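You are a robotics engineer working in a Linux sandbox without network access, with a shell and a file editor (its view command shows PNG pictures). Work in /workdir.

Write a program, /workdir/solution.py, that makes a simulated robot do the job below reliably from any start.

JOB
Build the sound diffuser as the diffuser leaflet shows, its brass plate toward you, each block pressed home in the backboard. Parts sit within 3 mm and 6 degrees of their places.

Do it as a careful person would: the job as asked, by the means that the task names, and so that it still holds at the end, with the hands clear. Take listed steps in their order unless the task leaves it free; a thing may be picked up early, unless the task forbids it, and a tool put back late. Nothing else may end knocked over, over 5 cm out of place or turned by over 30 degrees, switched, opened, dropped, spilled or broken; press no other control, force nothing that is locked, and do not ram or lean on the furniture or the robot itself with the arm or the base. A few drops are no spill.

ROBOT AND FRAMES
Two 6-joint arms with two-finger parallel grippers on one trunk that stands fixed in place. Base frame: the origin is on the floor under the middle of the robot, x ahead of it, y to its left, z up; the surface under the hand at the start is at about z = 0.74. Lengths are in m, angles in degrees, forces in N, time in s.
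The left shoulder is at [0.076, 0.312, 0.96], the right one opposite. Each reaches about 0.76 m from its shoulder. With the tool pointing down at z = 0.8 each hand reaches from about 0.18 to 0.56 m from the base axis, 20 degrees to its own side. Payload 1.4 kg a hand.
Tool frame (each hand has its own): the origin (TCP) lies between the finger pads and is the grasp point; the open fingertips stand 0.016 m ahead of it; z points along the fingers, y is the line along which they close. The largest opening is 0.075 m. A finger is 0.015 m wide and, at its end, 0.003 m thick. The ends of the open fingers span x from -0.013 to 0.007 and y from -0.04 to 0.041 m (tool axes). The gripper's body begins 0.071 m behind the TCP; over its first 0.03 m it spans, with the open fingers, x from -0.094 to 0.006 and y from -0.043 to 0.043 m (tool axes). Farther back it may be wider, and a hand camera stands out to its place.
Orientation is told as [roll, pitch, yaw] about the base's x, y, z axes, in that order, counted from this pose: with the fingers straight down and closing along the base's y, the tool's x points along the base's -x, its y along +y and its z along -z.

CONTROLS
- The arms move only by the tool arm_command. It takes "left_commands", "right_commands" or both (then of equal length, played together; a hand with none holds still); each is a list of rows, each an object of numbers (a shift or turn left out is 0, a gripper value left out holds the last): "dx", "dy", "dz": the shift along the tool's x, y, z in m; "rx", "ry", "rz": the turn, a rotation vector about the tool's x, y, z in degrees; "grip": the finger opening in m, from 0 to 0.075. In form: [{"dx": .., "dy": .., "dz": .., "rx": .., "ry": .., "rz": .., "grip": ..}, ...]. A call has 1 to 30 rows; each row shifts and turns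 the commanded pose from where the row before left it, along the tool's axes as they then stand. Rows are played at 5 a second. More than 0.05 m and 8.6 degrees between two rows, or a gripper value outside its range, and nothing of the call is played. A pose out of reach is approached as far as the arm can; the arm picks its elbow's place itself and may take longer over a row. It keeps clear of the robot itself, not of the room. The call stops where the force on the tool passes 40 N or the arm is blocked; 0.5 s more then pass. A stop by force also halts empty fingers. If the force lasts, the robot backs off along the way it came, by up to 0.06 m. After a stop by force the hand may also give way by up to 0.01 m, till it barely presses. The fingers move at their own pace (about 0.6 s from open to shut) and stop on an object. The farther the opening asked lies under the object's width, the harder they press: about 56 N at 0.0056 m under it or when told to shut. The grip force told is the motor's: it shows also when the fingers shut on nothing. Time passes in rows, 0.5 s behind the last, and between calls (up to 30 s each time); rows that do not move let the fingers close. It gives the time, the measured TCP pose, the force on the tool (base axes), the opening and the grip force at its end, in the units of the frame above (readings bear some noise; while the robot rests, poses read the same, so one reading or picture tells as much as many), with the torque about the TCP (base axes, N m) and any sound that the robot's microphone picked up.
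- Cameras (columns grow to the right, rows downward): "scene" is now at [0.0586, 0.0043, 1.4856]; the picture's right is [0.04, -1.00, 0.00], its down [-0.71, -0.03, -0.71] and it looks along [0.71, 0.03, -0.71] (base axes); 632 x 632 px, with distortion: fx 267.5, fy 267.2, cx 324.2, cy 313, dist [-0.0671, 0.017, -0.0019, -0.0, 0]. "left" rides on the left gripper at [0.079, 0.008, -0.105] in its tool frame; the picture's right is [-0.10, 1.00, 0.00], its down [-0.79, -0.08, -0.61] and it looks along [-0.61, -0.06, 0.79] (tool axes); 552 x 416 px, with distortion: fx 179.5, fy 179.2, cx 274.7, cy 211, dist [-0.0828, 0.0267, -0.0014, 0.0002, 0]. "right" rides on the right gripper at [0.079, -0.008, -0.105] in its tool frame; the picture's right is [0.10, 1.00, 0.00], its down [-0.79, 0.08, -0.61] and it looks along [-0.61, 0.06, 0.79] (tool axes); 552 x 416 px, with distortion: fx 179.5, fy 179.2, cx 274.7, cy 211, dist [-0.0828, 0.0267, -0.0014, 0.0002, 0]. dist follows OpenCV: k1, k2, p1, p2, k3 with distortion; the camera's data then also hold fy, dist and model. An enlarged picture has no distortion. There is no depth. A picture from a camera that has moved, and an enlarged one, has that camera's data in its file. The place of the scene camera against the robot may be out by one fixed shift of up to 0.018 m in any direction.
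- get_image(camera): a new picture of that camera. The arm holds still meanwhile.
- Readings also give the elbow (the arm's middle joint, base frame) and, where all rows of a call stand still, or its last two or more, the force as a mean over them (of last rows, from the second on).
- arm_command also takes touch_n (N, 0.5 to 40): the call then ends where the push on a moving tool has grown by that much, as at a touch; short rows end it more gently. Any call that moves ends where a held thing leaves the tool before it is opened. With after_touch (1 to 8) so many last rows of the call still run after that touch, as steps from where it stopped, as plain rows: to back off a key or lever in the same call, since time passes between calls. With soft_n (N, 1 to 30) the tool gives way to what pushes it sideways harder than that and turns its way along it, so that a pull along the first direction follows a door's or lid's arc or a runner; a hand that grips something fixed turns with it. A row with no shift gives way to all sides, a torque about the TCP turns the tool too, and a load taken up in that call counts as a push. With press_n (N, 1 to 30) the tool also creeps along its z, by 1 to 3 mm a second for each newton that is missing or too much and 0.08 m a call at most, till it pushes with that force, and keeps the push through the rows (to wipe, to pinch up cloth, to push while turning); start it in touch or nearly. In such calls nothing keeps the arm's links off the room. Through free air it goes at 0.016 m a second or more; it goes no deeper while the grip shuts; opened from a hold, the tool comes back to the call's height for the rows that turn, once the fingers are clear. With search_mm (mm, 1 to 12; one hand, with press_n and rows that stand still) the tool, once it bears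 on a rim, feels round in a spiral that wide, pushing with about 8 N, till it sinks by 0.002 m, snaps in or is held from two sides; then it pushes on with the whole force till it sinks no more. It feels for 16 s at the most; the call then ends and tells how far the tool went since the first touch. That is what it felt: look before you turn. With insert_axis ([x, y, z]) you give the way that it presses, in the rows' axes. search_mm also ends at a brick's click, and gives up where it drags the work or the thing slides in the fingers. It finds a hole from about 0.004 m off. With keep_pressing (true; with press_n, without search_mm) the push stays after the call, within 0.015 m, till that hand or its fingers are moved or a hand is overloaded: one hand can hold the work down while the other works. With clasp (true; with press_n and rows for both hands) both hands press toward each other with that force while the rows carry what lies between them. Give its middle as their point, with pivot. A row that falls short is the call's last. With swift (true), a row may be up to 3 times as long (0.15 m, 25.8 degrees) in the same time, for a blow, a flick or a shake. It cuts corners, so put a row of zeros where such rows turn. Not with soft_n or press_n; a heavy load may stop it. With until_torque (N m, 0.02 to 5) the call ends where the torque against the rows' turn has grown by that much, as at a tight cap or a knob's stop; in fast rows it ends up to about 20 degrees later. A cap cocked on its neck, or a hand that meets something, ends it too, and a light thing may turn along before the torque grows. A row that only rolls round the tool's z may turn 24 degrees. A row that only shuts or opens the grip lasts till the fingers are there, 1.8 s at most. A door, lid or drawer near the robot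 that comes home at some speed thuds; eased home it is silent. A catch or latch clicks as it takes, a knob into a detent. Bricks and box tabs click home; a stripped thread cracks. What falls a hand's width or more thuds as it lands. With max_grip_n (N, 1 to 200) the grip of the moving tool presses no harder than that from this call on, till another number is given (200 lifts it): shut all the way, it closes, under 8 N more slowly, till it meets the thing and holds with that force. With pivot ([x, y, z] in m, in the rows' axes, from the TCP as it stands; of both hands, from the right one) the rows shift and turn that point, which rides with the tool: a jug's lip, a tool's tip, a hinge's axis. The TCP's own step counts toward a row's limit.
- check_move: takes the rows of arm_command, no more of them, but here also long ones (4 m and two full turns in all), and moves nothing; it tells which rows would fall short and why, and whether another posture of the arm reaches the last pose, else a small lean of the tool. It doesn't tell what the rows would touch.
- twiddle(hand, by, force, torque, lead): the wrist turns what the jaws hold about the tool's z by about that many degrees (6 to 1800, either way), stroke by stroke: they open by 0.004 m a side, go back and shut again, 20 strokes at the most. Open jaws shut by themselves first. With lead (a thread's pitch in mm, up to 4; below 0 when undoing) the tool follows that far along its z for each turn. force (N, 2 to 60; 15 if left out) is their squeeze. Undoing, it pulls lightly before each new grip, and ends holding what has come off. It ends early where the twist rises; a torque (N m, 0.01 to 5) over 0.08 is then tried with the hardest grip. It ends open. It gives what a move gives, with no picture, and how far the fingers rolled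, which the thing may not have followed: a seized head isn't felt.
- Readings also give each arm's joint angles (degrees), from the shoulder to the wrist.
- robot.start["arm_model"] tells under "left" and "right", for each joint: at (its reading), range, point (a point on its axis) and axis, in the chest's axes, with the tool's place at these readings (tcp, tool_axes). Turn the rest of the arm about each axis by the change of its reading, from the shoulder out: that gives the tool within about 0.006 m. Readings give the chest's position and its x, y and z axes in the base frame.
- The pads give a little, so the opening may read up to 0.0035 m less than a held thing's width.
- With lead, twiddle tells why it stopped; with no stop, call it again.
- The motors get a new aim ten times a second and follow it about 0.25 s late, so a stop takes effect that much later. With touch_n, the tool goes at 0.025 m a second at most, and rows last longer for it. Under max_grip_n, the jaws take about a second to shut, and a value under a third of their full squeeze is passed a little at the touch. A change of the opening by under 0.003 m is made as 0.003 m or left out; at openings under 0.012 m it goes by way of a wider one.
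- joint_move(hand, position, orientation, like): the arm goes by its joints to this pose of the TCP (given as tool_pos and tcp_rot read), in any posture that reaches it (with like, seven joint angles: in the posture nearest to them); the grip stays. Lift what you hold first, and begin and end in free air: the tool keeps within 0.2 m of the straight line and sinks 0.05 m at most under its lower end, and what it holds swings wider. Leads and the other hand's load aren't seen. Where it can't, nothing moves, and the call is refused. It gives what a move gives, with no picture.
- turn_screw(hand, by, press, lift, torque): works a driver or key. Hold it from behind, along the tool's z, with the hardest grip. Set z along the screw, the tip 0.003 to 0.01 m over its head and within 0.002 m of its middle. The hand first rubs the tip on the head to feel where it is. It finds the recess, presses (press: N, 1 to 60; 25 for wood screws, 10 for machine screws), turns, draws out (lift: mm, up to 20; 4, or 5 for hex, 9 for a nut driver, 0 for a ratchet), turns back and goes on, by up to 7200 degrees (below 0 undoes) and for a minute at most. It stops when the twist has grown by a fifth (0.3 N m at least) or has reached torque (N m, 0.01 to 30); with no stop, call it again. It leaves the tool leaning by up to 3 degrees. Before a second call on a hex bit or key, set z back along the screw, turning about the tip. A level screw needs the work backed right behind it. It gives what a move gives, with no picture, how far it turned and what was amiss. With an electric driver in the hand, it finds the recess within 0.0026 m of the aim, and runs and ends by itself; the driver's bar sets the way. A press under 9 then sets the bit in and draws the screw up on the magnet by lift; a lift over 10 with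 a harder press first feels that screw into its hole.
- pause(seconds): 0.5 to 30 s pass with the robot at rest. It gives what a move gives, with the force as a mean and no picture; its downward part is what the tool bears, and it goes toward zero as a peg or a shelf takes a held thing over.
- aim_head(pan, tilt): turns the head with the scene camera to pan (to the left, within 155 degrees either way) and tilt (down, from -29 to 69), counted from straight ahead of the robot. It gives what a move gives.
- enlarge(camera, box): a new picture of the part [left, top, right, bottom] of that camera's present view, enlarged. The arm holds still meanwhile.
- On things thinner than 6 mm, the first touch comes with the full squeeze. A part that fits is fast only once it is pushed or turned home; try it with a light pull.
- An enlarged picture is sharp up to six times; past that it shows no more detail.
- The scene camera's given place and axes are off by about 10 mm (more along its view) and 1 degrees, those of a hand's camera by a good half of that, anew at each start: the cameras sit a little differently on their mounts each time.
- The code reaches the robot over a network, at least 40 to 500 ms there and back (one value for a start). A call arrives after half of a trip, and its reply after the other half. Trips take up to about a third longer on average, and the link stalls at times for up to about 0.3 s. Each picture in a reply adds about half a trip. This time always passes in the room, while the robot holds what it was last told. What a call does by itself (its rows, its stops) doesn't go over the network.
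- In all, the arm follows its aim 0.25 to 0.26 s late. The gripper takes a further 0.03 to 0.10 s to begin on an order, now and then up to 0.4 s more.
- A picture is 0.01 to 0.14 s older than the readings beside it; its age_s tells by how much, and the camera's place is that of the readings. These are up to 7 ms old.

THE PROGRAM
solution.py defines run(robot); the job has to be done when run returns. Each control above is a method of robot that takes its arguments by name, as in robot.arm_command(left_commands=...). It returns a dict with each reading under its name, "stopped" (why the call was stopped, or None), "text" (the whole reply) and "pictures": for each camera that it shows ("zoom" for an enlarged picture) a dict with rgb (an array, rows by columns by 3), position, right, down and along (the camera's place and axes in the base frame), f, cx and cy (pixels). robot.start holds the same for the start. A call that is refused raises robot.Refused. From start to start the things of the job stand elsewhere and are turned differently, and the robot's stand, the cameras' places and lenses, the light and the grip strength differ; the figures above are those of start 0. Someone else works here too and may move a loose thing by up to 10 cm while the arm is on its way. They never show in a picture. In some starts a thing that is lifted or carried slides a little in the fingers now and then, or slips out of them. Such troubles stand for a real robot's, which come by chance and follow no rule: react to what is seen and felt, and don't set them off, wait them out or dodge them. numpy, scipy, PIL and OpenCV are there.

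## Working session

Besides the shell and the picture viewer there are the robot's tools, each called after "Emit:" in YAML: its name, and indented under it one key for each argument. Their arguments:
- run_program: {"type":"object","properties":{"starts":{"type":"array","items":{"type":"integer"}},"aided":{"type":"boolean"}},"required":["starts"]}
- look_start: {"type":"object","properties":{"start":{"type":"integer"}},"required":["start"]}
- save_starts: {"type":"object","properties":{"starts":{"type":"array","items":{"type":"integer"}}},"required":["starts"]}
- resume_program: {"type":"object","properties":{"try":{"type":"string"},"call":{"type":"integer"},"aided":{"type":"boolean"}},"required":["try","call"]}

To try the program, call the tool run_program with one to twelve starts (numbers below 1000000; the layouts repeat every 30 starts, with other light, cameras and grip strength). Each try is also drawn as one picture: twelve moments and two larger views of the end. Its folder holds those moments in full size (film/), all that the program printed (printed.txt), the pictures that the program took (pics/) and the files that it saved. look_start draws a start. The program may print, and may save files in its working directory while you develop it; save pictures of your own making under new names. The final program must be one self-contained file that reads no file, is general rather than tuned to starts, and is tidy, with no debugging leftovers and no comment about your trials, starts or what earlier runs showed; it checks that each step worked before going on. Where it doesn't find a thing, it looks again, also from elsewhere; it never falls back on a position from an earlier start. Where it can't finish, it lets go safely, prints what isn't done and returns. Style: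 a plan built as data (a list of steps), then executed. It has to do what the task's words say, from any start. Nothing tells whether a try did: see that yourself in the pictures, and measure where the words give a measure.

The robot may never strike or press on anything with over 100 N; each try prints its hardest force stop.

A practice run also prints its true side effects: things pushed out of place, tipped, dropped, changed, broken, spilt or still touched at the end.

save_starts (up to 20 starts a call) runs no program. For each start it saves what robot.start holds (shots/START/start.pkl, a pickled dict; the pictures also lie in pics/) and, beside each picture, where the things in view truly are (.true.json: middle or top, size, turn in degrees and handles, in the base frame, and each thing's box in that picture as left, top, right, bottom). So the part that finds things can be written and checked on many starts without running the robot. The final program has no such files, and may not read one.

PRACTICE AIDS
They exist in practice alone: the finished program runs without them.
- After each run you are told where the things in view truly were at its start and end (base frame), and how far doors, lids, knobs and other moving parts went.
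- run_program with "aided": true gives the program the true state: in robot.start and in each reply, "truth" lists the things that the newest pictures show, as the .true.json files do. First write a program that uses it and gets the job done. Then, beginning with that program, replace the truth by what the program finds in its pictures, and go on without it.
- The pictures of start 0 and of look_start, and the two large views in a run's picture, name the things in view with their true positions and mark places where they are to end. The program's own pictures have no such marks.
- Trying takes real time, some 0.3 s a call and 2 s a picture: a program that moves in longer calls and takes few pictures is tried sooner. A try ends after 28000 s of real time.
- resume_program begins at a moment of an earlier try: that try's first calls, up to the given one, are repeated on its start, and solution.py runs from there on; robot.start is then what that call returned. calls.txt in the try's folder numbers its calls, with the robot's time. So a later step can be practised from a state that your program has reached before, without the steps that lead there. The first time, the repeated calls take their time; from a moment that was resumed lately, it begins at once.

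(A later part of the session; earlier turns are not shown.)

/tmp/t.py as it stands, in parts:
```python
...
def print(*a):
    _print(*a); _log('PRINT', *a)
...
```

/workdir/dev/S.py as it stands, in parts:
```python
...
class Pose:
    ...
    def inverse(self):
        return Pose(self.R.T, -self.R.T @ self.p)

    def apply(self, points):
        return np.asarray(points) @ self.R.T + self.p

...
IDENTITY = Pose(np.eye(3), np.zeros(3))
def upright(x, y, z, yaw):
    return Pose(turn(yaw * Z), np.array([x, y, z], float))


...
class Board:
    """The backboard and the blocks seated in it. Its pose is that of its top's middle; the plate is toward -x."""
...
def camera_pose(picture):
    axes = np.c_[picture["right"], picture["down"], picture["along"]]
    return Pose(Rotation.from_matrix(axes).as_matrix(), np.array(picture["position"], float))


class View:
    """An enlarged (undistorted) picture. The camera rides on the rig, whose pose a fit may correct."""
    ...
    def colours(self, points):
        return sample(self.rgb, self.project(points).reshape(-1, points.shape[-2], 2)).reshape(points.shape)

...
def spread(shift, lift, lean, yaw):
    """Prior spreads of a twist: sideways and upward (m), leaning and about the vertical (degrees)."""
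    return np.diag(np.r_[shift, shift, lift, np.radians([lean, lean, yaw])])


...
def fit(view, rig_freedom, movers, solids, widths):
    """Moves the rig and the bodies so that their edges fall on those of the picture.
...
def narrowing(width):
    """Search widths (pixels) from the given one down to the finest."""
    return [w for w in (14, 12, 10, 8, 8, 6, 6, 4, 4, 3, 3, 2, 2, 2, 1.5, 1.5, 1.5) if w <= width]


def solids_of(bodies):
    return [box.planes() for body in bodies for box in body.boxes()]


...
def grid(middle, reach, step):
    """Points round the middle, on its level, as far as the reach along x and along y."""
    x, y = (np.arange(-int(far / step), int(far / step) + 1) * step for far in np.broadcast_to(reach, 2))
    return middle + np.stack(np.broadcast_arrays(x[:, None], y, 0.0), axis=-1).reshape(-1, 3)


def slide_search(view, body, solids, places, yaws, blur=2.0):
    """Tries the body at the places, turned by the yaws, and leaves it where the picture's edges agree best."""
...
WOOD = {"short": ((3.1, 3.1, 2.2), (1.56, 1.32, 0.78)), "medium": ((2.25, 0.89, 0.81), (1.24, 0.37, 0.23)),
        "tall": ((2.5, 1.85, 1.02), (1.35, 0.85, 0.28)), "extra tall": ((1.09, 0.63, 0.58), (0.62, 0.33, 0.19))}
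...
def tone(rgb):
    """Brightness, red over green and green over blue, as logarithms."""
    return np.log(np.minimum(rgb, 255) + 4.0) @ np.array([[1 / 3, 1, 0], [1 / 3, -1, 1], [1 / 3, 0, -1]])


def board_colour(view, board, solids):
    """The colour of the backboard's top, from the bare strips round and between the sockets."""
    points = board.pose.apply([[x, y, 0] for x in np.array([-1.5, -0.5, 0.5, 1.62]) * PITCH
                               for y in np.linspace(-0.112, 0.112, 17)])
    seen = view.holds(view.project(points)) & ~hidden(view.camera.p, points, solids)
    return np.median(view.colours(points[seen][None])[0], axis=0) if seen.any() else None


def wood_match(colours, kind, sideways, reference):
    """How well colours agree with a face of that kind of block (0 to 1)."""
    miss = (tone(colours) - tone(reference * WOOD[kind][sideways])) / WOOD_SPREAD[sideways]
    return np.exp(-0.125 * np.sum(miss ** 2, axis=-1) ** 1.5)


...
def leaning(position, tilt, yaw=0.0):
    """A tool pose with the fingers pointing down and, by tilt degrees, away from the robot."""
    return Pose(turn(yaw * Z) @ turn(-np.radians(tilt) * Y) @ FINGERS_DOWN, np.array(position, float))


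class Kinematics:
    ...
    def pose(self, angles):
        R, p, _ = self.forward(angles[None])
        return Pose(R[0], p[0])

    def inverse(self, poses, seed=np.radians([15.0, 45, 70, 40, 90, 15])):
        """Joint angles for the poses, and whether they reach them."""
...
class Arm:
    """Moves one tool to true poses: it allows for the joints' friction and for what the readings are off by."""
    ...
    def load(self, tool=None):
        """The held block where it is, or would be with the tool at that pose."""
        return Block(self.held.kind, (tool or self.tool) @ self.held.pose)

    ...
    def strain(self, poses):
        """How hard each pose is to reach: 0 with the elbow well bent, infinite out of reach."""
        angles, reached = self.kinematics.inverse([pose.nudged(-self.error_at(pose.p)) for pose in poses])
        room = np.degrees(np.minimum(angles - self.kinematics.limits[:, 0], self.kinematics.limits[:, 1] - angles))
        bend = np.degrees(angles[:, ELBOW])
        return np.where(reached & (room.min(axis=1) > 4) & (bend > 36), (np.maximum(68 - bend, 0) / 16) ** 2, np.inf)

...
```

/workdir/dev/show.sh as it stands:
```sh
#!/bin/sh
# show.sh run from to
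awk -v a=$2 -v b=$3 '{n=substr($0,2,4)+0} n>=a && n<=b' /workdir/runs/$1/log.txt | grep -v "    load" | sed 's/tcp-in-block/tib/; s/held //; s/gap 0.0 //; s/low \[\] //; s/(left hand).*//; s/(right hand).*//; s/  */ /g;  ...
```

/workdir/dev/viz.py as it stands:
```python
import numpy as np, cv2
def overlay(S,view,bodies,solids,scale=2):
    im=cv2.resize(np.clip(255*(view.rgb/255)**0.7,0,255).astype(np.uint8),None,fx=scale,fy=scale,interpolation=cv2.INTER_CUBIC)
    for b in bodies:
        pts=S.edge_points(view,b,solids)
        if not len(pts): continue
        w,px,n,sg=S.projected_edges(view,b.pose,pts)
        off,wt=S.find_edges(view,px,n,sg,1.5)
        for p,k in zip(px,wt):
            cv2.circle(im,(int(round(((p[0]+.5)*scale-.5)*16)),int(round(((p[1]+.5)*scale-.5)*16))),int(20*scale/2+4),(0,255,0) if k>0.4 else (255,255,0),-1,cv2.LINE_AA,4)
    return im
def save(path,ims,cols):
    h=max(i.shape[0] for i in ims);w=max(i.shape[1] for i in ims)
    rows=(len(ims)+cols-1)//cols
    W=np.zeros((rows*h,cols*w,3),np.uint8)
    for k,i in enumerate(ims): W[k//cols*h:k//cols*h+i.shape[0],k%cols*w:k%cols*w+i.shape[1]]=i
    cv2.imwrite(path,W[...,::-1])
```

View /workdir/pics/lag.png

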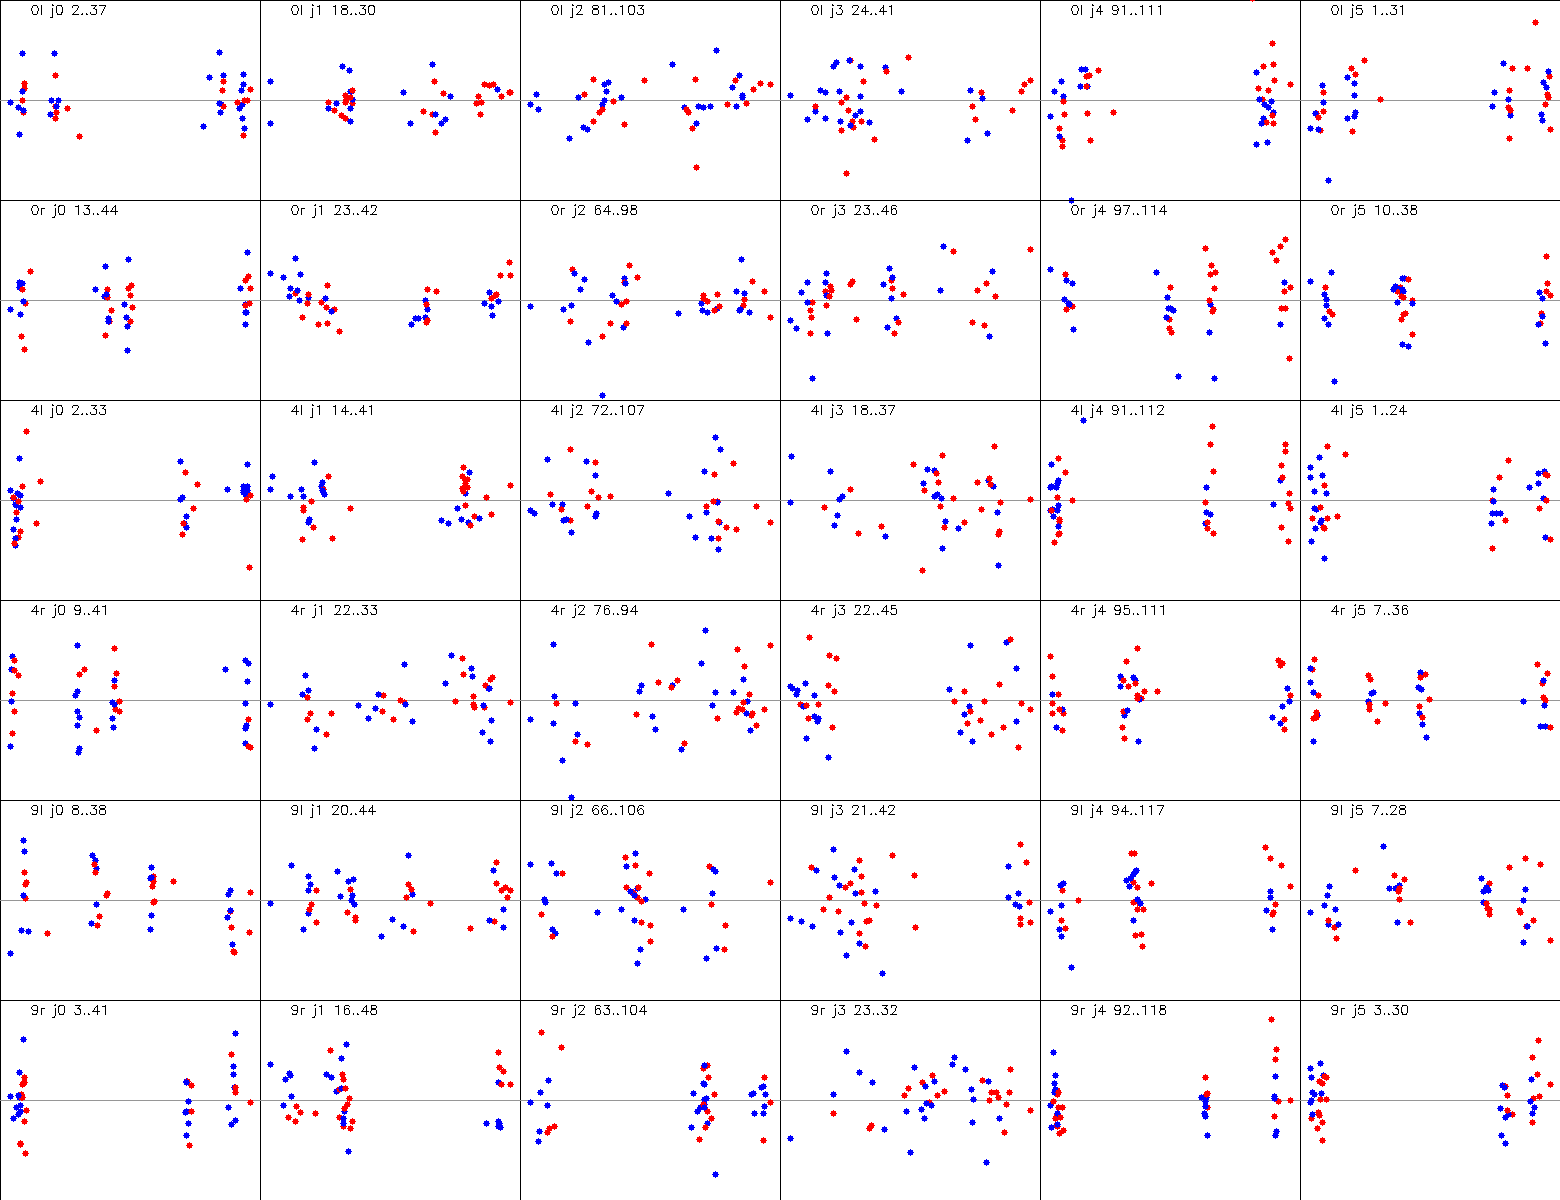

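```bash
cd /workdir/dev; cat > a4.py <<'EOF'
import pickle,numpy as np,S
np.set_printoptions(precision=2,suppress=True,linewidth=200)
sets=[]
for r,(s,h) in enumerate([(s,h) for s in (0,4,9) for h in ('left','right')]):
    D=[d for d in pickle.load(open(f'../runs/019_start{s}/out.pkl','rb')) if d['hand']==h]
    lag=np.degrees([d['aimed']-d['after'] for d in D]); mv=np.degrees([d['after']-d['before'] for d in D]); q=np.degrees([d['after'] for d in D]); n=np.array([d['n'] for d in D])
    aim=np.degrees([d['aimed'] for d in D])
    sg=np.sign(lag); res=np.zeros_like(lag)
    for j in range(6):
        for g in (1,-1):
            m=(sg[:,j]==g)&(n>0)&(np.abs(mv[:,j])>.05); res[sg[:,j]==g,j]=lag[sg[:,j]==g,j]-lag[m,j].mean()
    sets.append((q[n>0],res[n>0],sg[n>0],aim[n>0],mv[n>0],np.array([d['style'] for d in D])[n>0], res[np.nonzero(n>0)[0]-1], sg[np.nonzero(n>0)[0]-1]))
for name,idx,signed in (('q',0,0),('q signed',0,1),('aim',3,0)):
  for j in range(6):
    fs=np.arange(.05,6,.002); P=[]
    for f in fs:
        ex=0;tot=0
        for st in sets:
            x=st[idx][:,j]; y=st[1][:,j]; A=np.c_[np.cos(2*np.pi*f*x),np.sin(2*np.pi*f*x)]*(st[2][:,j:j+1] if signed else 1)
            c=np.linalg.lstsq(A,y,rcond=None)[0]; ex+=((A@c)**2).sum(); tot+=(y**2).sum()
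        P.append(ex/tot)
    P=np.array(P); k=np.argsort(-P)[:1]
    print(name,j,'period',1/fs[k],'share',P[k])
q,res,sg,aim,mv,style,prev,psg=(np.concatenate(c) for c in zip(*sets))
for j in range(6):
    print(j,'style mean |lag| res',[round((res[style==t,j]*sg[style==t,j]).mean(),2) for t in range(3)],'sd',[round((res[style==t,j]).std(),2) for t in range(3)],'corr prev same dir',np.corrcoef(res[sg[:,j]==psg[:,j],j],prev[sg[:,j]==psg[:,j],j])[0,1].round(2),'opp',np.corrcoef(res[sg[:,j]!=psg[:,j],j],prev[sg[:,j]!=psg[:,j],j])[0,1].round(2))
# regress on other joints' directions
for j in range(6):
    A=np.c_[sg,np.tanh(mv/2)]; c=np.linalg.lstsq(A,res[:,j],rcond=None)[0]; print(j,c,res[:,j].std().round(3),(res[:,j]-A@c).std().round(3))
EOF
python3 a4.py
```

```text
q 0 period [2.25] share [0.14]
q 1 period [8.2] share [0.12]
q 2 period [0.32] share [0.15]
q 3 period [0.49] share [0.13]
q 4 period [0.27] share [0.1]
q 5 period [0.23] share [0.13]
q signed 0 period [0.43] share [0.15]
q signed 1 period [1.14] share [0.15]
q signed 2 period [0.17] share [0.11]
q signed 3 period [0.46] share [0.12]
q signed 4 period [0.21] share [0.18]
q signed 5 period [1.22] share [0.12]
aim 0 period [0.21] share [0.16]
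aim 1 period [0.33] share [0.12]
aim 2 period [0.79] share [0.12]
aim 3 period [0.19] share [0.11]
aim 4 period [0.39] share [0.12]
aim 5 period [0.25] share [0.11]
0 style mean |lag| res [np.float64(0.0), np.float64(-0.0), np.float64(0.01)] sd [np.float64(0.12), np.float64(0.12), np.float64(0.11)] corr prev same dir -0.01 opp -0.01
1 style mean |lag| res [np.float64(-0.02), np.float64(-0.0), np.float64(0.02)] sd [np.float64(0.21), np.float64(0.19), np.float64(0.18)] corr prev same dir 0.03 opp -0.22
2 style mean |lag| res [np.float64(-0.01), np.float64(0.02), np.float64(-0.0)] sd [np.float64(0.32), np.float64(0.26), np.float64(0.29)] corr prev same dir -0.13 opp 0.24
3 style mean |lag| res [np.float64(0.05), np.float64(0.01), np.float64(-0.07)] sd [np.float64(0.33), np.float64(0.27), np.float64(0.26)] corr prev same dir -0.03 opp -0.06
4 style mean |lag| res [np.float64(0.04), np.float64(0.01), np.float64(-0.02)] sd [np.float64(0.18), np.float64(0.17), np.float64(0.14)] corr prev same dir -0.03 opp -0.14
5 style mean |lag| res [np.float64(0.02), np.float64(0.02), np.float64(-0.03)] sd [np.float64(0.15), np.float64(0.15), np.float64(0.12)] corr prev same dir -0.07 opp -0.05
0 [-0.02  0.    0.   -0.02  0.04  0.01 -0.01 -0.02 -0.03 -0.   -0.1   0.07] 0.119 0.113
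1 [ 0.   -0.   -0.01  0.03 -0.05  0.02 -0.09 -0.08 -0.09 -0.02  0.07  0.08] 0.193 0.177
2 [-0.03 -0.11 -0.11 -0.1   0.04 -0.02  0.05  0.04  0.08  0.07 -0.13  0.01] 0.296 0.274
3 [-0.01  0.11 -0.02 -0.11 -0.05  0.05  0.05 -0.15 -0.13  0.05 -0.07  0.03] 0.294 0.265
4 [-0.01  0.01 -0.02  0.    0.   -0.    0.12 -0.02  0.04 -0.01 -0.52  0.34] 0.165 0.147
5 [-0.03 -0.01 -0.01  0.    0.01 -0.    0.18 -0.01  0.01 -0.02 -0.08 -0.05] 0.142 0.138
```

```bash
cd /workdir; for s in 0 2 4 5 7 9; do echo == $s; grep -n "PRINT\|ODD" runs/018_start$s/log.txt | cut -c1-170 | head -14; done
```

```text
== 0
122:[  96  131.6] PRINT No snap was heard short (2, 0)
384:[ 281  374.9] PRINT Seat a tall block in row 3, column 4: the right arm was stopped in row 8 (right hand): the held thing left the tool; the commanded pose is now the
389:[ 285  379.6] ODD tall block [0.443, -0.21, 0.77] yaw -91.0 tilt 90
390:[ 287  379.6] PRINT Blocks not found: 1 tall, 1 extra tall
392:[ 287  379.6] PRINT Seat a tall block in row 3, column 4: no tall block was found
394:[ 290  379.6] PRINT Blocks not found: 1 tall, 1 extra tall
396:[ 290  379.6] PRINT Seat a tall block in row 3, column 4: no tall block was found
398:[ 293  379.6] PRINT Blocks not found: 1 tall, 1 extra tall
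400:[ 293  379.6] PRINT Seat a tall block in row 3, column 4: no tall block was found
402:[ 296  379.6] PRINT Blocks not found: 1 tall, 1 extra tall
404:[ 296  379.6] PRINT Seat a tall block in row 3, column 4: no tall block was found
406:[ 299  379.6] PRINT Blocks not found: 1 tall, 1 extra tall
408:[ 299  379.6] PRINT Seat a tall block in row 3, column 4: no tall block was found
== 2
134:[ 105  158.2] PRINT No snap was heard short (2, 0)
219:[ 169  266.0] PRINT No snap was heard short (2, 4)
694:[ 510  729.0] ODD short block [0.478, -0.118, 0.78] yaw -90.0 tilt 4
741:[ 542  772.3] PRINT The diffuser is built.
== 4
124:[  96  149.1] PRINT No snap was heard short (1, 3)
132:[ 101  156.6] PRINT Seat a short block in row 3, column 1: the short block is not where it was
142:[ 108  170.5] ODD short block [0.537, 0.145, 0.772] yaw -88.0 tilt 21
144:[ 108  170.5] PRINT Seat a short block in row 3, column 1: the short block is not where it was
155:[ 115  184.5] PRINT Seat a short block in row 3, column 1: the short block is not where it was
178:[ 132  215.5] PRINT Seat a short block in row 3, column 1: the left arm was stopped in row 12 (left hand): the force on the tool passed its limit at 40 N (the reading
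199:[ 146  242.5] PRINT No snap was heard short (2, 0)
546:[ 393  610.1] ODD extra tall block [0.565, -0.031, 0.882] yaw -90.0 tilt 2
550:[ 395  612.1] ODD extra tall block [0.555, -0.029, 0.849] yaw -90.0 tilt 3
554:[ 397  614.2] ODD extra tall block [0.558, -0.032, 0.841] yaw -90.0 tilt 1
575:[ 412  633.0] ODD extra tall block [0.559, -0.035, 0.842] yaw -90.0 tilt 1
588:[ 421  644.3] ODD extra tall block [0.56, -0.034, 0.84] yaw -90.0 tilt 1
616:[ 441  670.0] ODD extra tall block [0.56, -0.037, 0.829] yaw -90.0 tilt 0
621:[ 444  673.5] ODD extra tall block [0.559, -0.035, 0.828] yaw -90.0 tilt 1
== 5
122:[  97  159.8] PRINT Seat a short block in row 2, column 4: the short block did not go into its socket
146:[ 111  193.8] PRINT No snap was heard short (1, 3)
154:[ 116  202.6] PRINT Seat a short block in row 3, column 1: the short block is not where it was
165:[ 123  217.2] PRINT Seat a short block in row 3, column 1: the short block is not where it was
176:[ 130  231.9] PRINT Seat a short block in row 3, column 1: the short block is not where it was
187:[ 137  246.6] PRINT Seat a short block in row 3, column 1: the short block is not where it was
198:[ 144  261.2] PRINT Seat a short block in row 3, column 1: the short block is not where it was
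209:[ 151  276.2] PRINT Seat a short block in row 3, column 1: the short block is not where it was
== 7
50:[  42   69.0] PRINT Seat a short block in row 2, column 4: the short block is not where it was
61:[  49   82.3] PRINT Seat a short block in row 2, column 4: the short block is not where it was
72:[  56   95.7] PRINT Seat a short block in row 2, column 4: the short block is not where it was
83:[  63  108.7] PRINT Seat a short block in row 2, column 4: the short block is not where it was
94:[  70  121.8] PRINT Seat a short block in row 2, column 4: the short block is not where it was
105:[  77  134.8] PRINT Seat a short block in row 2, column 4: the short block is not where it was
== 9
270:[ 204  335.6] PRINT Seat a medium block in row 3, column 3: the fingers did not close on the medium block
274:[ 207  340.3] ODD medium block [0.3, -0.403, 0.958] yaw -158.0 tilt 88
275:[ 209  340.3] PRINT Blocks not found: 1 medium
277:[ 209  340.3] PRINT Seat a medium block in row 3, column 3: no medium block was found
279:[ 212  340.3] PRINT Blocks not found: 1 medium
281:[ 212  340.3] PRINT Seat a medium block in row 3, column 3: no medium block was found
283:[ 215  340.3] PRINT Blocks not found: 1 medium
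285:[ 215  340.3] PRINT Seat a medium block in row 3, column 3: no medium block was found
287:[ 218  340.3] PRINT Blocks not found: 1 medium
289:[ 218  340.3] PRINT Seat a medium block in row 3, column 3: no medium block was found
291:[ 221  340.3] PRINT Blocks not found: 1 medium
293:[ 221  340.3] PRINT Seat a medium block in row 3, column 3: no medium block was found
```

```bash
cd /workdir; dev/show.sh 018_start7 30 50 260; ls runs/018_start7/pics | head -40; cat dev/t12.py dev/t13.py | head -60
```

```text
[30 49.2] move left 1 to [577.6 -5.8 813.8] miss [1.3 1.4 -0.1] F [0.1 -0.4 0.1] gap 0.0391 off [-0. 1.4 16.9] rot [-0.1 -0. 0.3] tib [-6.1 0.3 24.8]
[31 49.2] look left 0.3s sup 0.95 n 223 err [16.7 -20.8 6.5] [1.8 -4.3 -2.9] off [0.2 1. 17.2] rot [-0. -0.1 0.4] tib [-6.1 0.3 24.9]
[32 51.6] move left 1 to [577.5 -5.8 800.9] miss [0.4 -1.1 6.1] F [-1.5 -0.3 4.7] gap 0.0391 off [-0.8 -1.1 10.1] rot [-0. -0.1 -0.2] tib [-6.1 0.3 24.9]
[33 56.8] push 6 [0. 0. -3.] F [-0.3 0.3 4.7] T [0.4 -0.4 0.6] off [-3.3 -1.2 1. ] rot [-0. 0.6 -0.3] tib [-6.1 0.3 24.9]
[34 56.8] look left 0.2s sup 0.95 n 228 err [19.1 -19.8 6.8] [1.7 -4.5 -2.8] off [-0.9 -0.2 1.2] rot [-0.1 0.6 -0.3] tib [-6.1 0.3 24.9]
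[34 56.8] press
[35 59.5] !! arm_command ['heard: snap'] None
[35 59.5] push 1 [2. -1.2 -19. ] F [-2.2 2.1 20.3] T [0.7 -0.3 -2. ] off [-4. 2.7 -3.6] rot [0.3 1.1 -0.3] tib [-6.1 0.3 24.9]
[36 61.3] push 1 [0. 0. 0.] F [2.4 -2.7 2.1] T [3.2 2.9 1.9] off [0.9 0.8 0.9] rot [-0.4 -0.1 -0.3] tib [-6.1 0.3 24.9]
[37 62.3] grip 0.052 0.0521 0.0 F [2.1 -1.5 0.7]
[37 62.3] choose ('short', (1, 3)) 0.1s left [554.6 132.4 762. ] yaw 1 tilt 50
[37 62.3] pick
[38 64.2] move left 1 to [577.8 -3.4 897. ] miss [-1.3 0.9 -5.9] F [-0.9 0.3 -1.2] gap 0.0521 
[39 66.2] move left 2 to [549.6 132.4 897. ] miss [-0.1 1.1 0.3] F [1.5 -0.6 0.7] gap 0.0521 
[40 66.2] look left 0.2s sup 0.90 n 267 err [17.9 -17.8 8.4] [2.6 -3.6 -2. ] 
[41 69.0] move left 1 to [550.2 131.2 813. ] miss [-3.8 0.1 -5.4] F [0.5 -0.4 -0.3] gap 0.0521 
[42 69.0] look left 0.2s sup 0.85 n 268 err [20.1 -18.9 8.8] [2.5 -3.7 -2.2] 
[42 69.0] PRINT Seat a short block in row 2, column 4: the short block is not where it was
[42 69.0] regroup
[43 71.4] move left 1 to [548.6 130.2 897. ] miss [1.6 -1. 3.3] F [-0.5 1.2 -1.1] gap 0.0521 
[44 74.8] move left 4 to [300. 400. 1000.] miss [-3.9 -1.8 1.1] F [0.8 0.4 -0.8] gap 0.0521 
[45 74.8] survey 1.0s board [542.1 -47.1 772. ] -0.3 [('s', 554, 133, 3), ('s', 475, 209, -1), ('t', 471, -303, -5), ('s', 471, -228, -2), ('e', 555, 207, 5), ('t', 551, -303, -8), ('t', 536, 283, 3), ('e', 530, -378, 6), ('m', 474, 134, 9), ('m', 551, -228, -
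[45 74.8] choose ('short', (1, 3)) 0.1s left [554.3 133.2 762. ] yaw 3 tilt 50
[45 74.8] pick
[46 79.7] move left 4 to [549.3 133. 897. ] miss [-3.5 2.7 -7.5] F [-2.3 1.4 0.5] gap 0.0521 
[47 79.7] look left 0.2s sup 0.91 n 293 err [18.3 -14.9 8.6] [2.5 -3.5 -2. ] 
[48 82.3] move left 1 to [549.3 132. 813. ] miss [-2.4 2.4 -3.4] F [0.3 -0.4 -0.1] gap 0.0521 
[49 82.3] look left 0.2s sup 0.86 n 257 err [19.6 -15.5 8.9] [2.6 -3.7 -1.6] 
[49 82.3] PRINT Seat a short block in row 2, column 4: the short block is not where it was
[49 82.3] regroup
[50 84.8] move left 1 to [548.2 133.8 897. ] miss [-1. 0.4 -4.6] F [-0.9 0.8 -1.4] gap 0.0521 
000_left.json
000_left.png
000_right.json
000_right.png
000_scene.json
000_scene.png
004_scene.json
004_scene.png
005_zoom.json
005_zoom.png
006_zoom.json
006_zoom.png
007_zoom.json
007_zoom.png
010_zoom.json
010_zoom.png
012_zoom.json
012_zoom.png
016_zoom.json
016_zoom.png
018_zoom.json
018_zoom.png
022_zoom.json
022_zoom.png
025_zoom.json
025_zoom.png
031_zoom.json
031_zoom.png
033_zoom.json
033_zoom.png
037_zoom.json
037_zoom.png
041_zoom.json
041_zoom.png
048_zoom.json
048_zoom.png
051_zoom.json
051_zoom.png
055_zoom.json
055_zoom.png
from t11 import *
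job=Job(Fake(0,[zooms(0)[0]]));job.read_leaflet();job.survey()
job.board.pose=upright(.52,-.035,.772,0);job.loose=blocks();job.tray.pose=upright(.56,-.035,.75,0)
for b in job.loose:
    arm=job.arms[int(b.pose.p[1]<0)]
    if b.kind not in('short','medium'): continue
    for k in (0,1,3):
        P=quarter_turns(b.pose,k);pts=gripper_points(OPEN,arm.side);row=[]
        for t in TILTS:
            T=P@top_grip(b.kind,t);d=np.min([bx.distance(T.apply(pts)) for bx in job.obstacles(b)],axis=0)
            row.append(f'{d.min()*1e3:5.1f}@{pts[d.argmin()][0]*1e3:.0f},{pts[d.argmin()][2]*1e3:.0f}/{arm.strain([T])[0]:.1f}')
        print(b.kind,b.pose.p[:2],k,*row[:6])
from S import *
import pickle
ims=[]
for a,rgb,f,c,R,p,tR,tp,gap in pickle.load(open('../runs/012_start1/grip.pkl','rb')):
    im=np.clip(255*(rgb/255.)**.6,0,255).astype(np.uint8).copy();T=Pose(tR,tp)
    P=T.apply(gripper_points(.055,-1));L=(P-p)@R;px=c+f*L[:,:2]/L[:,2:]
    if a in(0,135,45,90):
        for part in gripper_parts(.055)[:2]:
            C=np.array([[[x0,y0,z],[x1,y0,z],[x1,y1,z],[x0,y1,z]] for z,x0,y0,x1,y1 in part]);L=(T.apply(C)-p)@R;q=(c+f*L[...,:2]/L[...,2:]).astype(np.int32)
            cv2.polylines(im,list(q),True,(0,255,0),1);cv2.polylines(im,list(q.transpose(1,0,2).copy()),False,(0,255,0),1)
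    cv2.putText(im,str(a),(5,20),0,.7,(0,255,0),2);ims.append(im)
cv2.imwrite('../pics/m.png',np.vstack([np.hstack(ims[:2]),np.hstack(ims[2:])])[...,::-1])
```

```bash
cd /workdir; dev/show.sh 018_start0 268 287 330; ls runs/018_start0/pics | grep png | tail -20 | head -8; cat dev/t11.py; cat dev/mont.py; cat dev/data.py
```

```text
[268 357.4] push 6 [0. 0. -3.] F [2.4 2. 4.4] T [0.5 -0.6 -0.1] off [-3.2 1.1 2. ] rot [-0. 0.9 0.5] tib [-3.7 0. 71.1]
[269 357.4] look right 0.2s sup 0.84 n 456 err [-2.4 -1.2 -1.4] [-0.9 0.2 -2.3] off [-0.6 -0.2 2.2] rot [-0. 0.5 0.2] tib [-4.2 0. 71.5]
[269 357.4] press
[270 359.4] !! arm_command ['heard: snap'] None
[270 359.4] push 1 [1.8 1.4 -19. ] F [-2.3 -1.9 21.5] T [-1.6 -0.3 0.1] off [-2.6 -0.4 -3.3] rot [-0. 1.1 0.3] tib [-4.2 0. 71.5]
[271 360.8] push 1 [0. 0. 0.] F [-2.5 -1.1 3.9] T [-0.3 -2.1 -0.6] off [0.9 -0.9 1.5] rot [-0. 0.3 0. ] tib [-4.2 0. 71.5]
[272 362.6] grip 0.052 0.0522 0.1 F [-0.5 -0.1 0.2]
[272 362.6] choose ('tall', (2, 3)) 0.1s right [527. -289. 762.] yaw -7 tilt 30
[272 362.6] pick
[273 363.9] move right 1 to [471.8 9.7 897. ] miss [1.3 0.1 -13.3] F [-1.2 0.5 -1.5] gap 0.0522 
[274 366.6] move right 4 to [522. -288.4 897. ] miss [-1. -1.9 -6.9] F [-1.1 -0.1 -0.1] gap 0.0522 
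[275 366.6] look right 0.2s sup 0.92 n 235 err [-6.3 2.6 -1.7] [0.2 1.2 -2.5] 
[276 368.2] move right 1 to [522. -288. 863.] miss [1.3 1.3 2.2] F [0.2 0.8 0.8] gap 0.0522 
[277 368.2] look right 0.2s sup 0.92 n 245 err [-6.4 0.9 -1.1] [0.3 1.1 -2.7] 
[278 370.1] move right 1 to [522.1 -288. 835. ] miss [1.4 -0.9 1.7] F [0.1 0.7 0.8] gap 0.0522 
[279 371.6] grip 0.0 0.0394 56.3 F [-0.5 -0.2 1.4]
[279 371.6] lower
[280 372.6] move right 1 to [524. -289. 850.7] miss [-2.1 -1.3 -9. ] F [-0.4 0.5 -1.5] gap 0.0394 off [8.1 -173.6 -5. ] rot [-0.1 1.2 -6.8] tib [-3. -0.8 74.7]
[281 374.9] !! arm_command [] stopped in row 8 
[281 374.9] PRINT Seat a tall block in row 3, column 4: the right arm was stopped in row 8 
[281 374.9] regroup
[282 376.0] grip 0.052 0.0518 0.1 F [-0.2 -0.2 -0.5]
[283 376.8] move right 1 to [488.7 -153.6 897. ] miss [-0.5 -0.2 -3.3] F [-0.3 -0.1 -1.2] gap 0.0518 
[284 379.6] move right 4 to [300. -400. 1000.] miss [-1.6 3.9 1.3] F [0.1 0.2 -1.6] gap 0.0518 
[285 379.6] ODD tall block [0.443, -0.21, 0.77] yaw -91.0 tilt 90
[287 379.6] PRINT Blocks not found: 1 tall, 1 extra tall
[287 379.6] survey 1.3s board [516. -31.6 772. ] -0.6 [('e', 530, 225, 4), ('e', 610, 224, 1)]
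[287 379.6] PRINT Seat a tall block in row 3, column 4: no tall block was found
[287 379.6] regroup
301_zoom.png
303_zoom.png
307_zoom.png
313_zoom.png
315_zoom.png
324_zoom.png
325_zoom.png
326_zoom.png
from S import *
from data import *
from t1 import blocks,cells
import time,sys
np.set_printoptions(precision=2,suppress=True,linewidth=170)
class Fake:
    def __init__(s,k,pics): s.start=pickle.load(open(f'../shots/{k}/start.pkl','rb'));s.pics=pics
    def aim_head(s,**k): pass
    def get_image(s,camera): return s.start
    def enlarge(s,camera,box): return {'pictures':{'zoom':s.pics[0]}}
if __name__=='__main__':
  for name,z in [(0,zooms(0)[0])]:
    t=time.time();job=Job(Fake(name,[z]));job.read_leaflet();job.survey()
    W=upright(.52,-.035,.772,0)@job.board.pose.inverse();err=[]
    for b in blocks():
        d=[(np.linalg.norm(W.apply(x.pose.p)-b.pose.p),x) for x in job.loose if x.kind==b.kind];d,x=min(d,key=lambda e:e[0])
        err.append((d*1e3,abs(np.degrees(wrap((W@x.pose).yaw-b.pose.yaw,np.pi/2)))))
    print(name,len(job.design),job.board.pose.p*1e3,W.apply(job.tray.pose.p)*1e3,W.apply(job.leaflet.pose.p)*1e3,np.max(err,axis=0),job.head.error*[1e3,1e3,1e3,57,57,57],round(time.time()-t,1))
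  job.board.pose=upright(.52,-.035,.772,0);job.loose=blocks();job.tray.pose=upright(.56,-.035,.75,0)
  for st in assembly(job)[:-1]:
    t=time.time();kind,cell=st.arguments;arm,b,g=job.choose(kind,cell)
    tilt=np.degrees(np.arctan2(g.R[0,2],-g.R[2,2]))
    pts=gripper_points(OPEN,arm.side)
    cl=lambda T,w:min(bx.distance(T.apply(pts)).min() for bx in job.obstacles(w))*1e3
    print(kind,cell,arm.hand,b.pose.p[:2],round(np.degrees(b.pose.yaw)),'tilt',round(tilt),'strain',arm.strain([b.pose@g,job.board.seat(cell)@g]),'clear',round(cl(b.pose@g,b),1),round(cl(job.board.seat(cell)@g,None),1),round(time.time()-t,1))
    job.loose.remove(b);job.board.seated[cell]=kind
import sys
from PIL import Image
out=sys.argv[1];cols=int(sys.argv[2]);fs=sys.argv[3:]
ims=[Image.open(f).convert('RGB') for f in fs]
w=max(i.width for i in ims);rows=[ims[i:i+cols] for i in range(0,len(ims),cols)]
H=[max(i.height for i in r) for r in rows]
W=Image.new('RGB',(w*cols,sum(H)));y=0
for r,h in zip(rows,H):
    for k,i in enumerate(r): W.paste(i,(k*w,y))
    y+=h
W.save(out)
import pickle,numpy as np,cv2,json
def pseudo(k,centre=(.55,-.035,.76),half=.58):
    p=pickle.load(open(f'../shots/{k}/start.pkl','rb'))['pictures']['scene']
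    j=json.load(open(f'../shots/{k}/pics/000_scene.json'))
    d=np.array(centre)-p['position'];z=d@p['along']
    x0,y0=(d@p['right'])/z,(d@p['down'])/z
    f=316*z/half
    K=np.array([[j['f'],0,j['cx']],[0,j['fy'],j['cy']],[0,0,1]]);K2=np.array([[f,0,315.5-f*x0],[0,f,315.5-f*y0],[0,0,1]])
    m=cv2.initUndistortRectifyMap(K,np.array(j['dist']),None,K2,(632,632),cv2.CV_32FC1)
    q=dict(p);q.update(rgb=cv2.remap(p['rgb'],*m,cv2.INTER_CUBIC),f=f,cx=K2[0,2],cy=K2[1,2]);return q
def zooms(s):
    log=pickle.load(open(f'../runs/008_start{s}/log.pkl','rb'))
    return [e[2]['pictures']['zoom'] for e in log if e[0]=='zoom' and e[1]=='scene']
HID=(1,2,3,5,16,18,19,21,24)
```

```bash
cd /workdir; cat > dev/r1.py <<'EOF'
from S import *
import json,sys,glob
from viz import overlay,save
import S
def pic(run,n):
    f=glob.glob(f'../runs/{run}/pics/{n:03d}_*.json'); f=[x for x in f if 'true' not in x][0]
    j=json.load(open(f)); j['rgb']=cv2.imread(f[:-5]+'.png')[...,::-1].copy(); return j
EOF
cd dev; cat ../runs/018_start0/pics/324_zoom.json | head -30 | tr -d '\n '; python3 mont.py ../pics/m.png 2 ../runs/018_start0/pics/324_zoom.png ../runs/018_start0/pics/326_zoom.png
```

```text
{"position":[0.0452,-0.0001,1.4686],"right":[-0.0006,-1.0,0.0],"down":[-0.8188,0.0005,-0.5741],"along":[0.5741,-0.0003,-0.8188],"f":422.8,"cx":317.1,"cy":315.7,"age_s":0.054}
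```

View /workdir/pics/m.png

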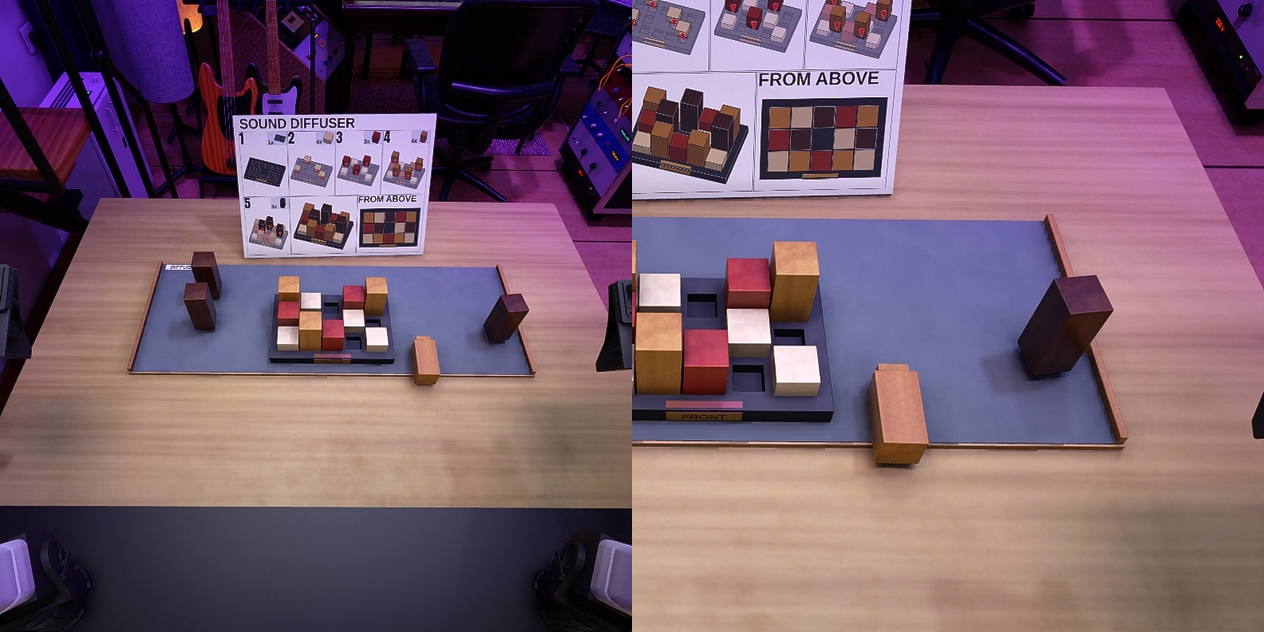

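```bash
cd /workdir/dev; cat > r2.py <<'EOF'
from r1 import *
import pickle
np.set_printoptions(precision=2,suppress=True,linewidth=170)
L=pickle.load(open('../runs/018_start0/looks.pkl','rb'))
design=L[-1]['design']
for n,seated in ((7,{}),(324,L[-1]['seated']),(326,L[-1]['seated'])):
    p=pic('018_start0',n); v=View(p,camera_pose(p),IDENTITY,spacing=4.5)
    b=Board(upright(.52,-.035,.772,0),design); b.seated=seated
    slide_search(v,b,[],grid(b.pose.p,.03,.002),[-2,0,2]); r=fit(v,spread(.01,.01,1,1),[(b,spread(.01,0,0,2))],lambda:solids_of([b]),narrowing(3))
    ref=board_colour(v,b,solids_of([b])); print(n,r,b.pose.p,ref,tone(ref))
    W=b.pose@upright(.52,-.035,.772,0).inverse()
    for xy in ((.51,-.365),(.53,.22),(.61,.22)):
        top=W.apply([*xy,.862]); c=v.colours((top+grid(np.zeros(3),.0101,.01))[None])[0]
        print('   ',xy,c.mean(0),tone(c.mean(0))-tone(ref*WOOD['extra tall'][0]),wood_match(c,'extra tall',0,ref).mean())
EOF
python3 r2.py
```

```text
7 [(192, 0.9148976281886988)] [ 0.52 -0.03  0.77] [ 75.71  72.18 110.68] [ 4.48  0.05 -0.41]
    (0.51, -0.365) [89.16 45.53 73.9 ] [ 0.07  0.07 -0.13] 0.9000293172763665
    (0.53, 0.22) [87.04 46.86 55.57] [-0.02  0.02  0.16] 0.9183486531588057
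    (0.61, 0.22) [82.5  41.96 51.9 ] [-0.09  0.07  0.13] 0.8733803009958624
324 [(352, 0.9059280480609911)] [ 0.52 -0.03  0.77] [63.51 51.88 72.54] [ 4.19  0.19 -0.31]
    (0.51, -0.365) [90.4  46.93 76.17] [ 0.38 -0.07 -0.23] 0.3471575201622265
    (0.53, 0.22) [88.14 48.04 56.8 ] [ 0.29 -0.12  0.07] 0.6237061548939649
    (0.61, 0.22) [83.06 42.44 52.28] [ 0.2  -0.06  0.04] 0.8232943900178714
326 [(565, 0.9224965999357904)] [ 0.52 -0.03  0.77] [57.69 49.44 75.35] [ 4.16  0.14 -0.4 ]
    (0.51, -0.365) [89.53 46.11 75.46] [ 0.4  -0.02 -0.16] 0.3941800896150547
    (0.53, 0.22) [0. 0. 0.] [-2.49 -0.64  0.31] 2.447930338472259e-96
    (0.61, 0.22) [0. 0. 0.] [-2.49 -0.64  0.31] 2.447930338472259e-96
```

```bash
cd /workdir; cat runs/018_start*/log.txt runs/013_start3/log.txt | grep -o "low \[(.*)\]" | grep -o "('[a-z ]*', [0-9]*, [0-9.]*)" | tr -d "()'" | awk -F, '$2>=10{print $3,$2,$1}' | sort -n | head -40 | tr '\n' ';'; echo; cat runs/018_start*/log.txt | grep "    load" | awk '{print $NF}' | sort -n | awk '{a[NR]=$1} END{print NR,a[1],a[2],a[3],a[5],a[10],a[20],a[int(NR/2)]}'; cat runs/018_start*/log.txt | grep " look " | grep -o "sup [0-9.]*" | sort | head -10 | tr '\n' ' '; python3 -c "
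import pickle;s=pickle.load(open('/workdir/shots/0/start.pkl','rb'));print(s['arm_model']['left']['range'],s['arm_model']['right']['range'])"; cat shots/0/pics/000_scene.true.json | tr -d ' \n' | cut -c1-1500
```

```text
 0.3  13 medium; 0.32  11 medium; 0.37  17 extra tall; 0.51  10 medium; 0.51  11 medium; 0.52  12 medium; 0.53  16 extra tall;
386 0.54 0.56 0.58 0.59 0.64 0.78 0.92
sup 0.71 sup 0.73 sup 0.74 sup 0.77 sup 0.78 sup 0.78 sup 0.78 sup 0.79 sup 0.79 sup 0.79 [[-148.0, 173.0], [-88.0, 118.0], [0.0, 0.0], [2.0, 175.0], [-88.0, 88.0], [2.0, 178.0], [-118.0, 118.0]] [[-148.0, 173.0], [-88.0, 118.0], [0.0, 0.0], [2.0, 175.0], [-88.0, 88.0], [2.0, 178.0], [-118.0, 118.0]]
{"time_s":0.0,"things":[{"name":"shortblock","centre":[0.45,0.22,0.768],"size":[0.04,0.04,0.037],"yaw":-93.0,"tilt":0,"foot_top_z":[0.75,0.787],"box":[246,379,264,397]},{"name":"tallblock","centre":[0.61,-0.29,0.793],"size":[0.04,0.04,0.087],"yaw":-93.0,"tilt":0,"foot_top_z":[0.75,0.837],"box":[409,335,429,359]},{"name":"mediumblock","centre":[0.53,-0.215,0.781],"size":[0.04,0.04,0.062],"yaw":-91.0,"tilt":0,"foot_top_z":[0.75,0.812],"box":[391,358,408,379]},{"name":"tallblock","centre":[0.51,0.295,0.793],"size":[0.04,0.04,0.087],"yaw":-90.0,"tilt":0,"foot_top_z":[0.75,0.837],"box":[222,352,244,377]},{"name":"shortblock","centre":[0.45,-0.215,0.768],"size":[0.04,0.04,0.037],"yaw":-89.0,"tilt":0,"foot_top_z":[0.75,0.787],"box":[393,386,411,403]},{"name":"mediumblock","centre":[0.45,0.145,0.781],"size":[0.04,0.04,0.062],"yaw":-83.0,"tilt":0,"foot_top_z":[0.75,0.812],"box":[271,376,287,398]},{"name":"extratallblock","centre":[0.53,0.22,0.806],"size":[0.04,0.04,0.112],"yaw":-86.0,"tilt":0,"foot_top_z":[0.75,0.862],"box":[248,343,268,373]},{"name":"shortblock","centre":[0.53,0.145,0.768],"size":[0.04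,0.04,0.037],"yaw":-88.0,"tilt":0,"foot_top_z":[0.75,0.787],"box":[276,359,291,374]},{"name":"extratallblock","centre":[0.51,-0.365,0.806],"size":[0.04,0.04,0.112],"yaw":-83.0,"tilt":0,"foot_top_z":[0.75,0.862],"box":[437,356,467,387]},{"name":"tallblock","centre":[0.45,-0.29,0.793],"size":[0.04,0.04,0.087],"yaw":-94.0,"tilt":0,"foot_top_z":[0.75,0.837],"box":[419,377,442,404]},{"name":
```

```bash
cd /workdir/dev
cat > r3.py <<'EOF'
from S import *
import pickle
class R: start=pickle.load(open('../shots/0/start.pkl','rb'))
arm=Arm(R,'left')
T=(-45,-30,-15,0,15,30,45)
print('heading:      '+''.join(f'{h:<9}' for h in range(-135,181,45)))
for x in (.28,.33,.38,.45,.53,.61,.68):
  for y in (-.05,.1,.2,.3):
    row=''
    for h in range(-135,181,45):
        s=arm.strain([leaning([x,y,.78],t,np.radians(h)) for t in T])+arm.strain([leaning([x,y,.85],t,np.radians(h)) for t in T])
        row+=''.join('.' if not np.isfinite(v) else '#' if v<2 else '+' for v in s)+'  '
    print(f'{x:5.2f} {y:5.2f}   {row}')
EOF
python3 r3.py
```

```text
heading:      -135     -90      -45      0        45       90       135      180      
 0.28 -0.05   .######  ...####  ...####  ..#####  ######.  .......  .......  .......  
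 0.28  0.10   ######.  .######  ..#####  .######  #######  ##.....  .......  .......  
 0.28  0.20   #####..  #######  .#####.  .######  #######  ####...  .......  .......  
 0.28  0.30   ##.....  ######.  #######  .#####.  #######  ######.  ##.....  .......  
 0.33 -0.05   .######  ...####  ...####  ...####  ######.  .......  .......  .......  
 0.33  0.10   ######.  .######  ..#####  ..#####  #######  ###....  .......  .......  
 0.33  0.20   ####...  #######  .######  .######  #######  #####..  .......  .......  
 0.33  0.30   ##.....  ######.  .######  .######  .######  ######.  ##.....  .......  
 0.38 -0.05   .+#####  ...+###  ....###  ...+###  +#####.  .......  .......  .......  
 0.38  0.10   ######.  .######  ..#####  ..#####  #######  ###....  .......  .......  
 0.38  0.20   ####...  #######  ..#####  ..#####  .######  #####..  .......  .......  
 0.38  0.30   .......  #######  .######  ..#####  .######  #######  .......  .......  
 0.45 -0.05   .......  .....##  ....+##  .....##  .......  .......  .......  .......  
 0.45  0.10   #####..  ..#####  ...####  ...####  ..#####  ####...  .......  .......  
 0.45  0.20   ###....  .######  ..#####  ...####  ..#####  ######.  .......  .......  
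 0.45  0.30   .......  #######  ..#####  ...####  ..#####  #######  .......  .......  
 0.53 -0.05   .......  ......+  .....+#  ......#  .......  .......  .......  .......  
 0.53  0.10   ###+...  ....+##  ....###  ....###  ....+##  ####...  .......  .......  
 0.53  0.20   ##.....  ..+####  ....###  ....###  ...+###  #####..  .......  .......  
 0.53  0.30   .......  .######  ...+###  ....###  ...+###  +######  .......  .......  
 0.61 -0.05   .......  .......  ......+  .......  .......  .......  .......  .......  
 0.61  0.10   .......  .......  .....+#  .....+#  .......  .......  .......  .......  
 0.61  0.20   .......  .......  .....##  .....##  ......#  .......  .......  .......  
 0.61  0.30   .......  .......  .....##  .....##  .....##  .......  .......  .......  
 0.68 -0.05   .......  .......  .......  .......  .......  .......  .......  .......  
 0.68  0.10   .......  .......  .......  .......  .......  .......  .......  .......  
 0.68  0.20   .......  .......  ......+  ......#  .......  .......  .......  .......  
 0.68  0.30   .......  .......  .......  ......#  .......  .......  .......  .......  
```

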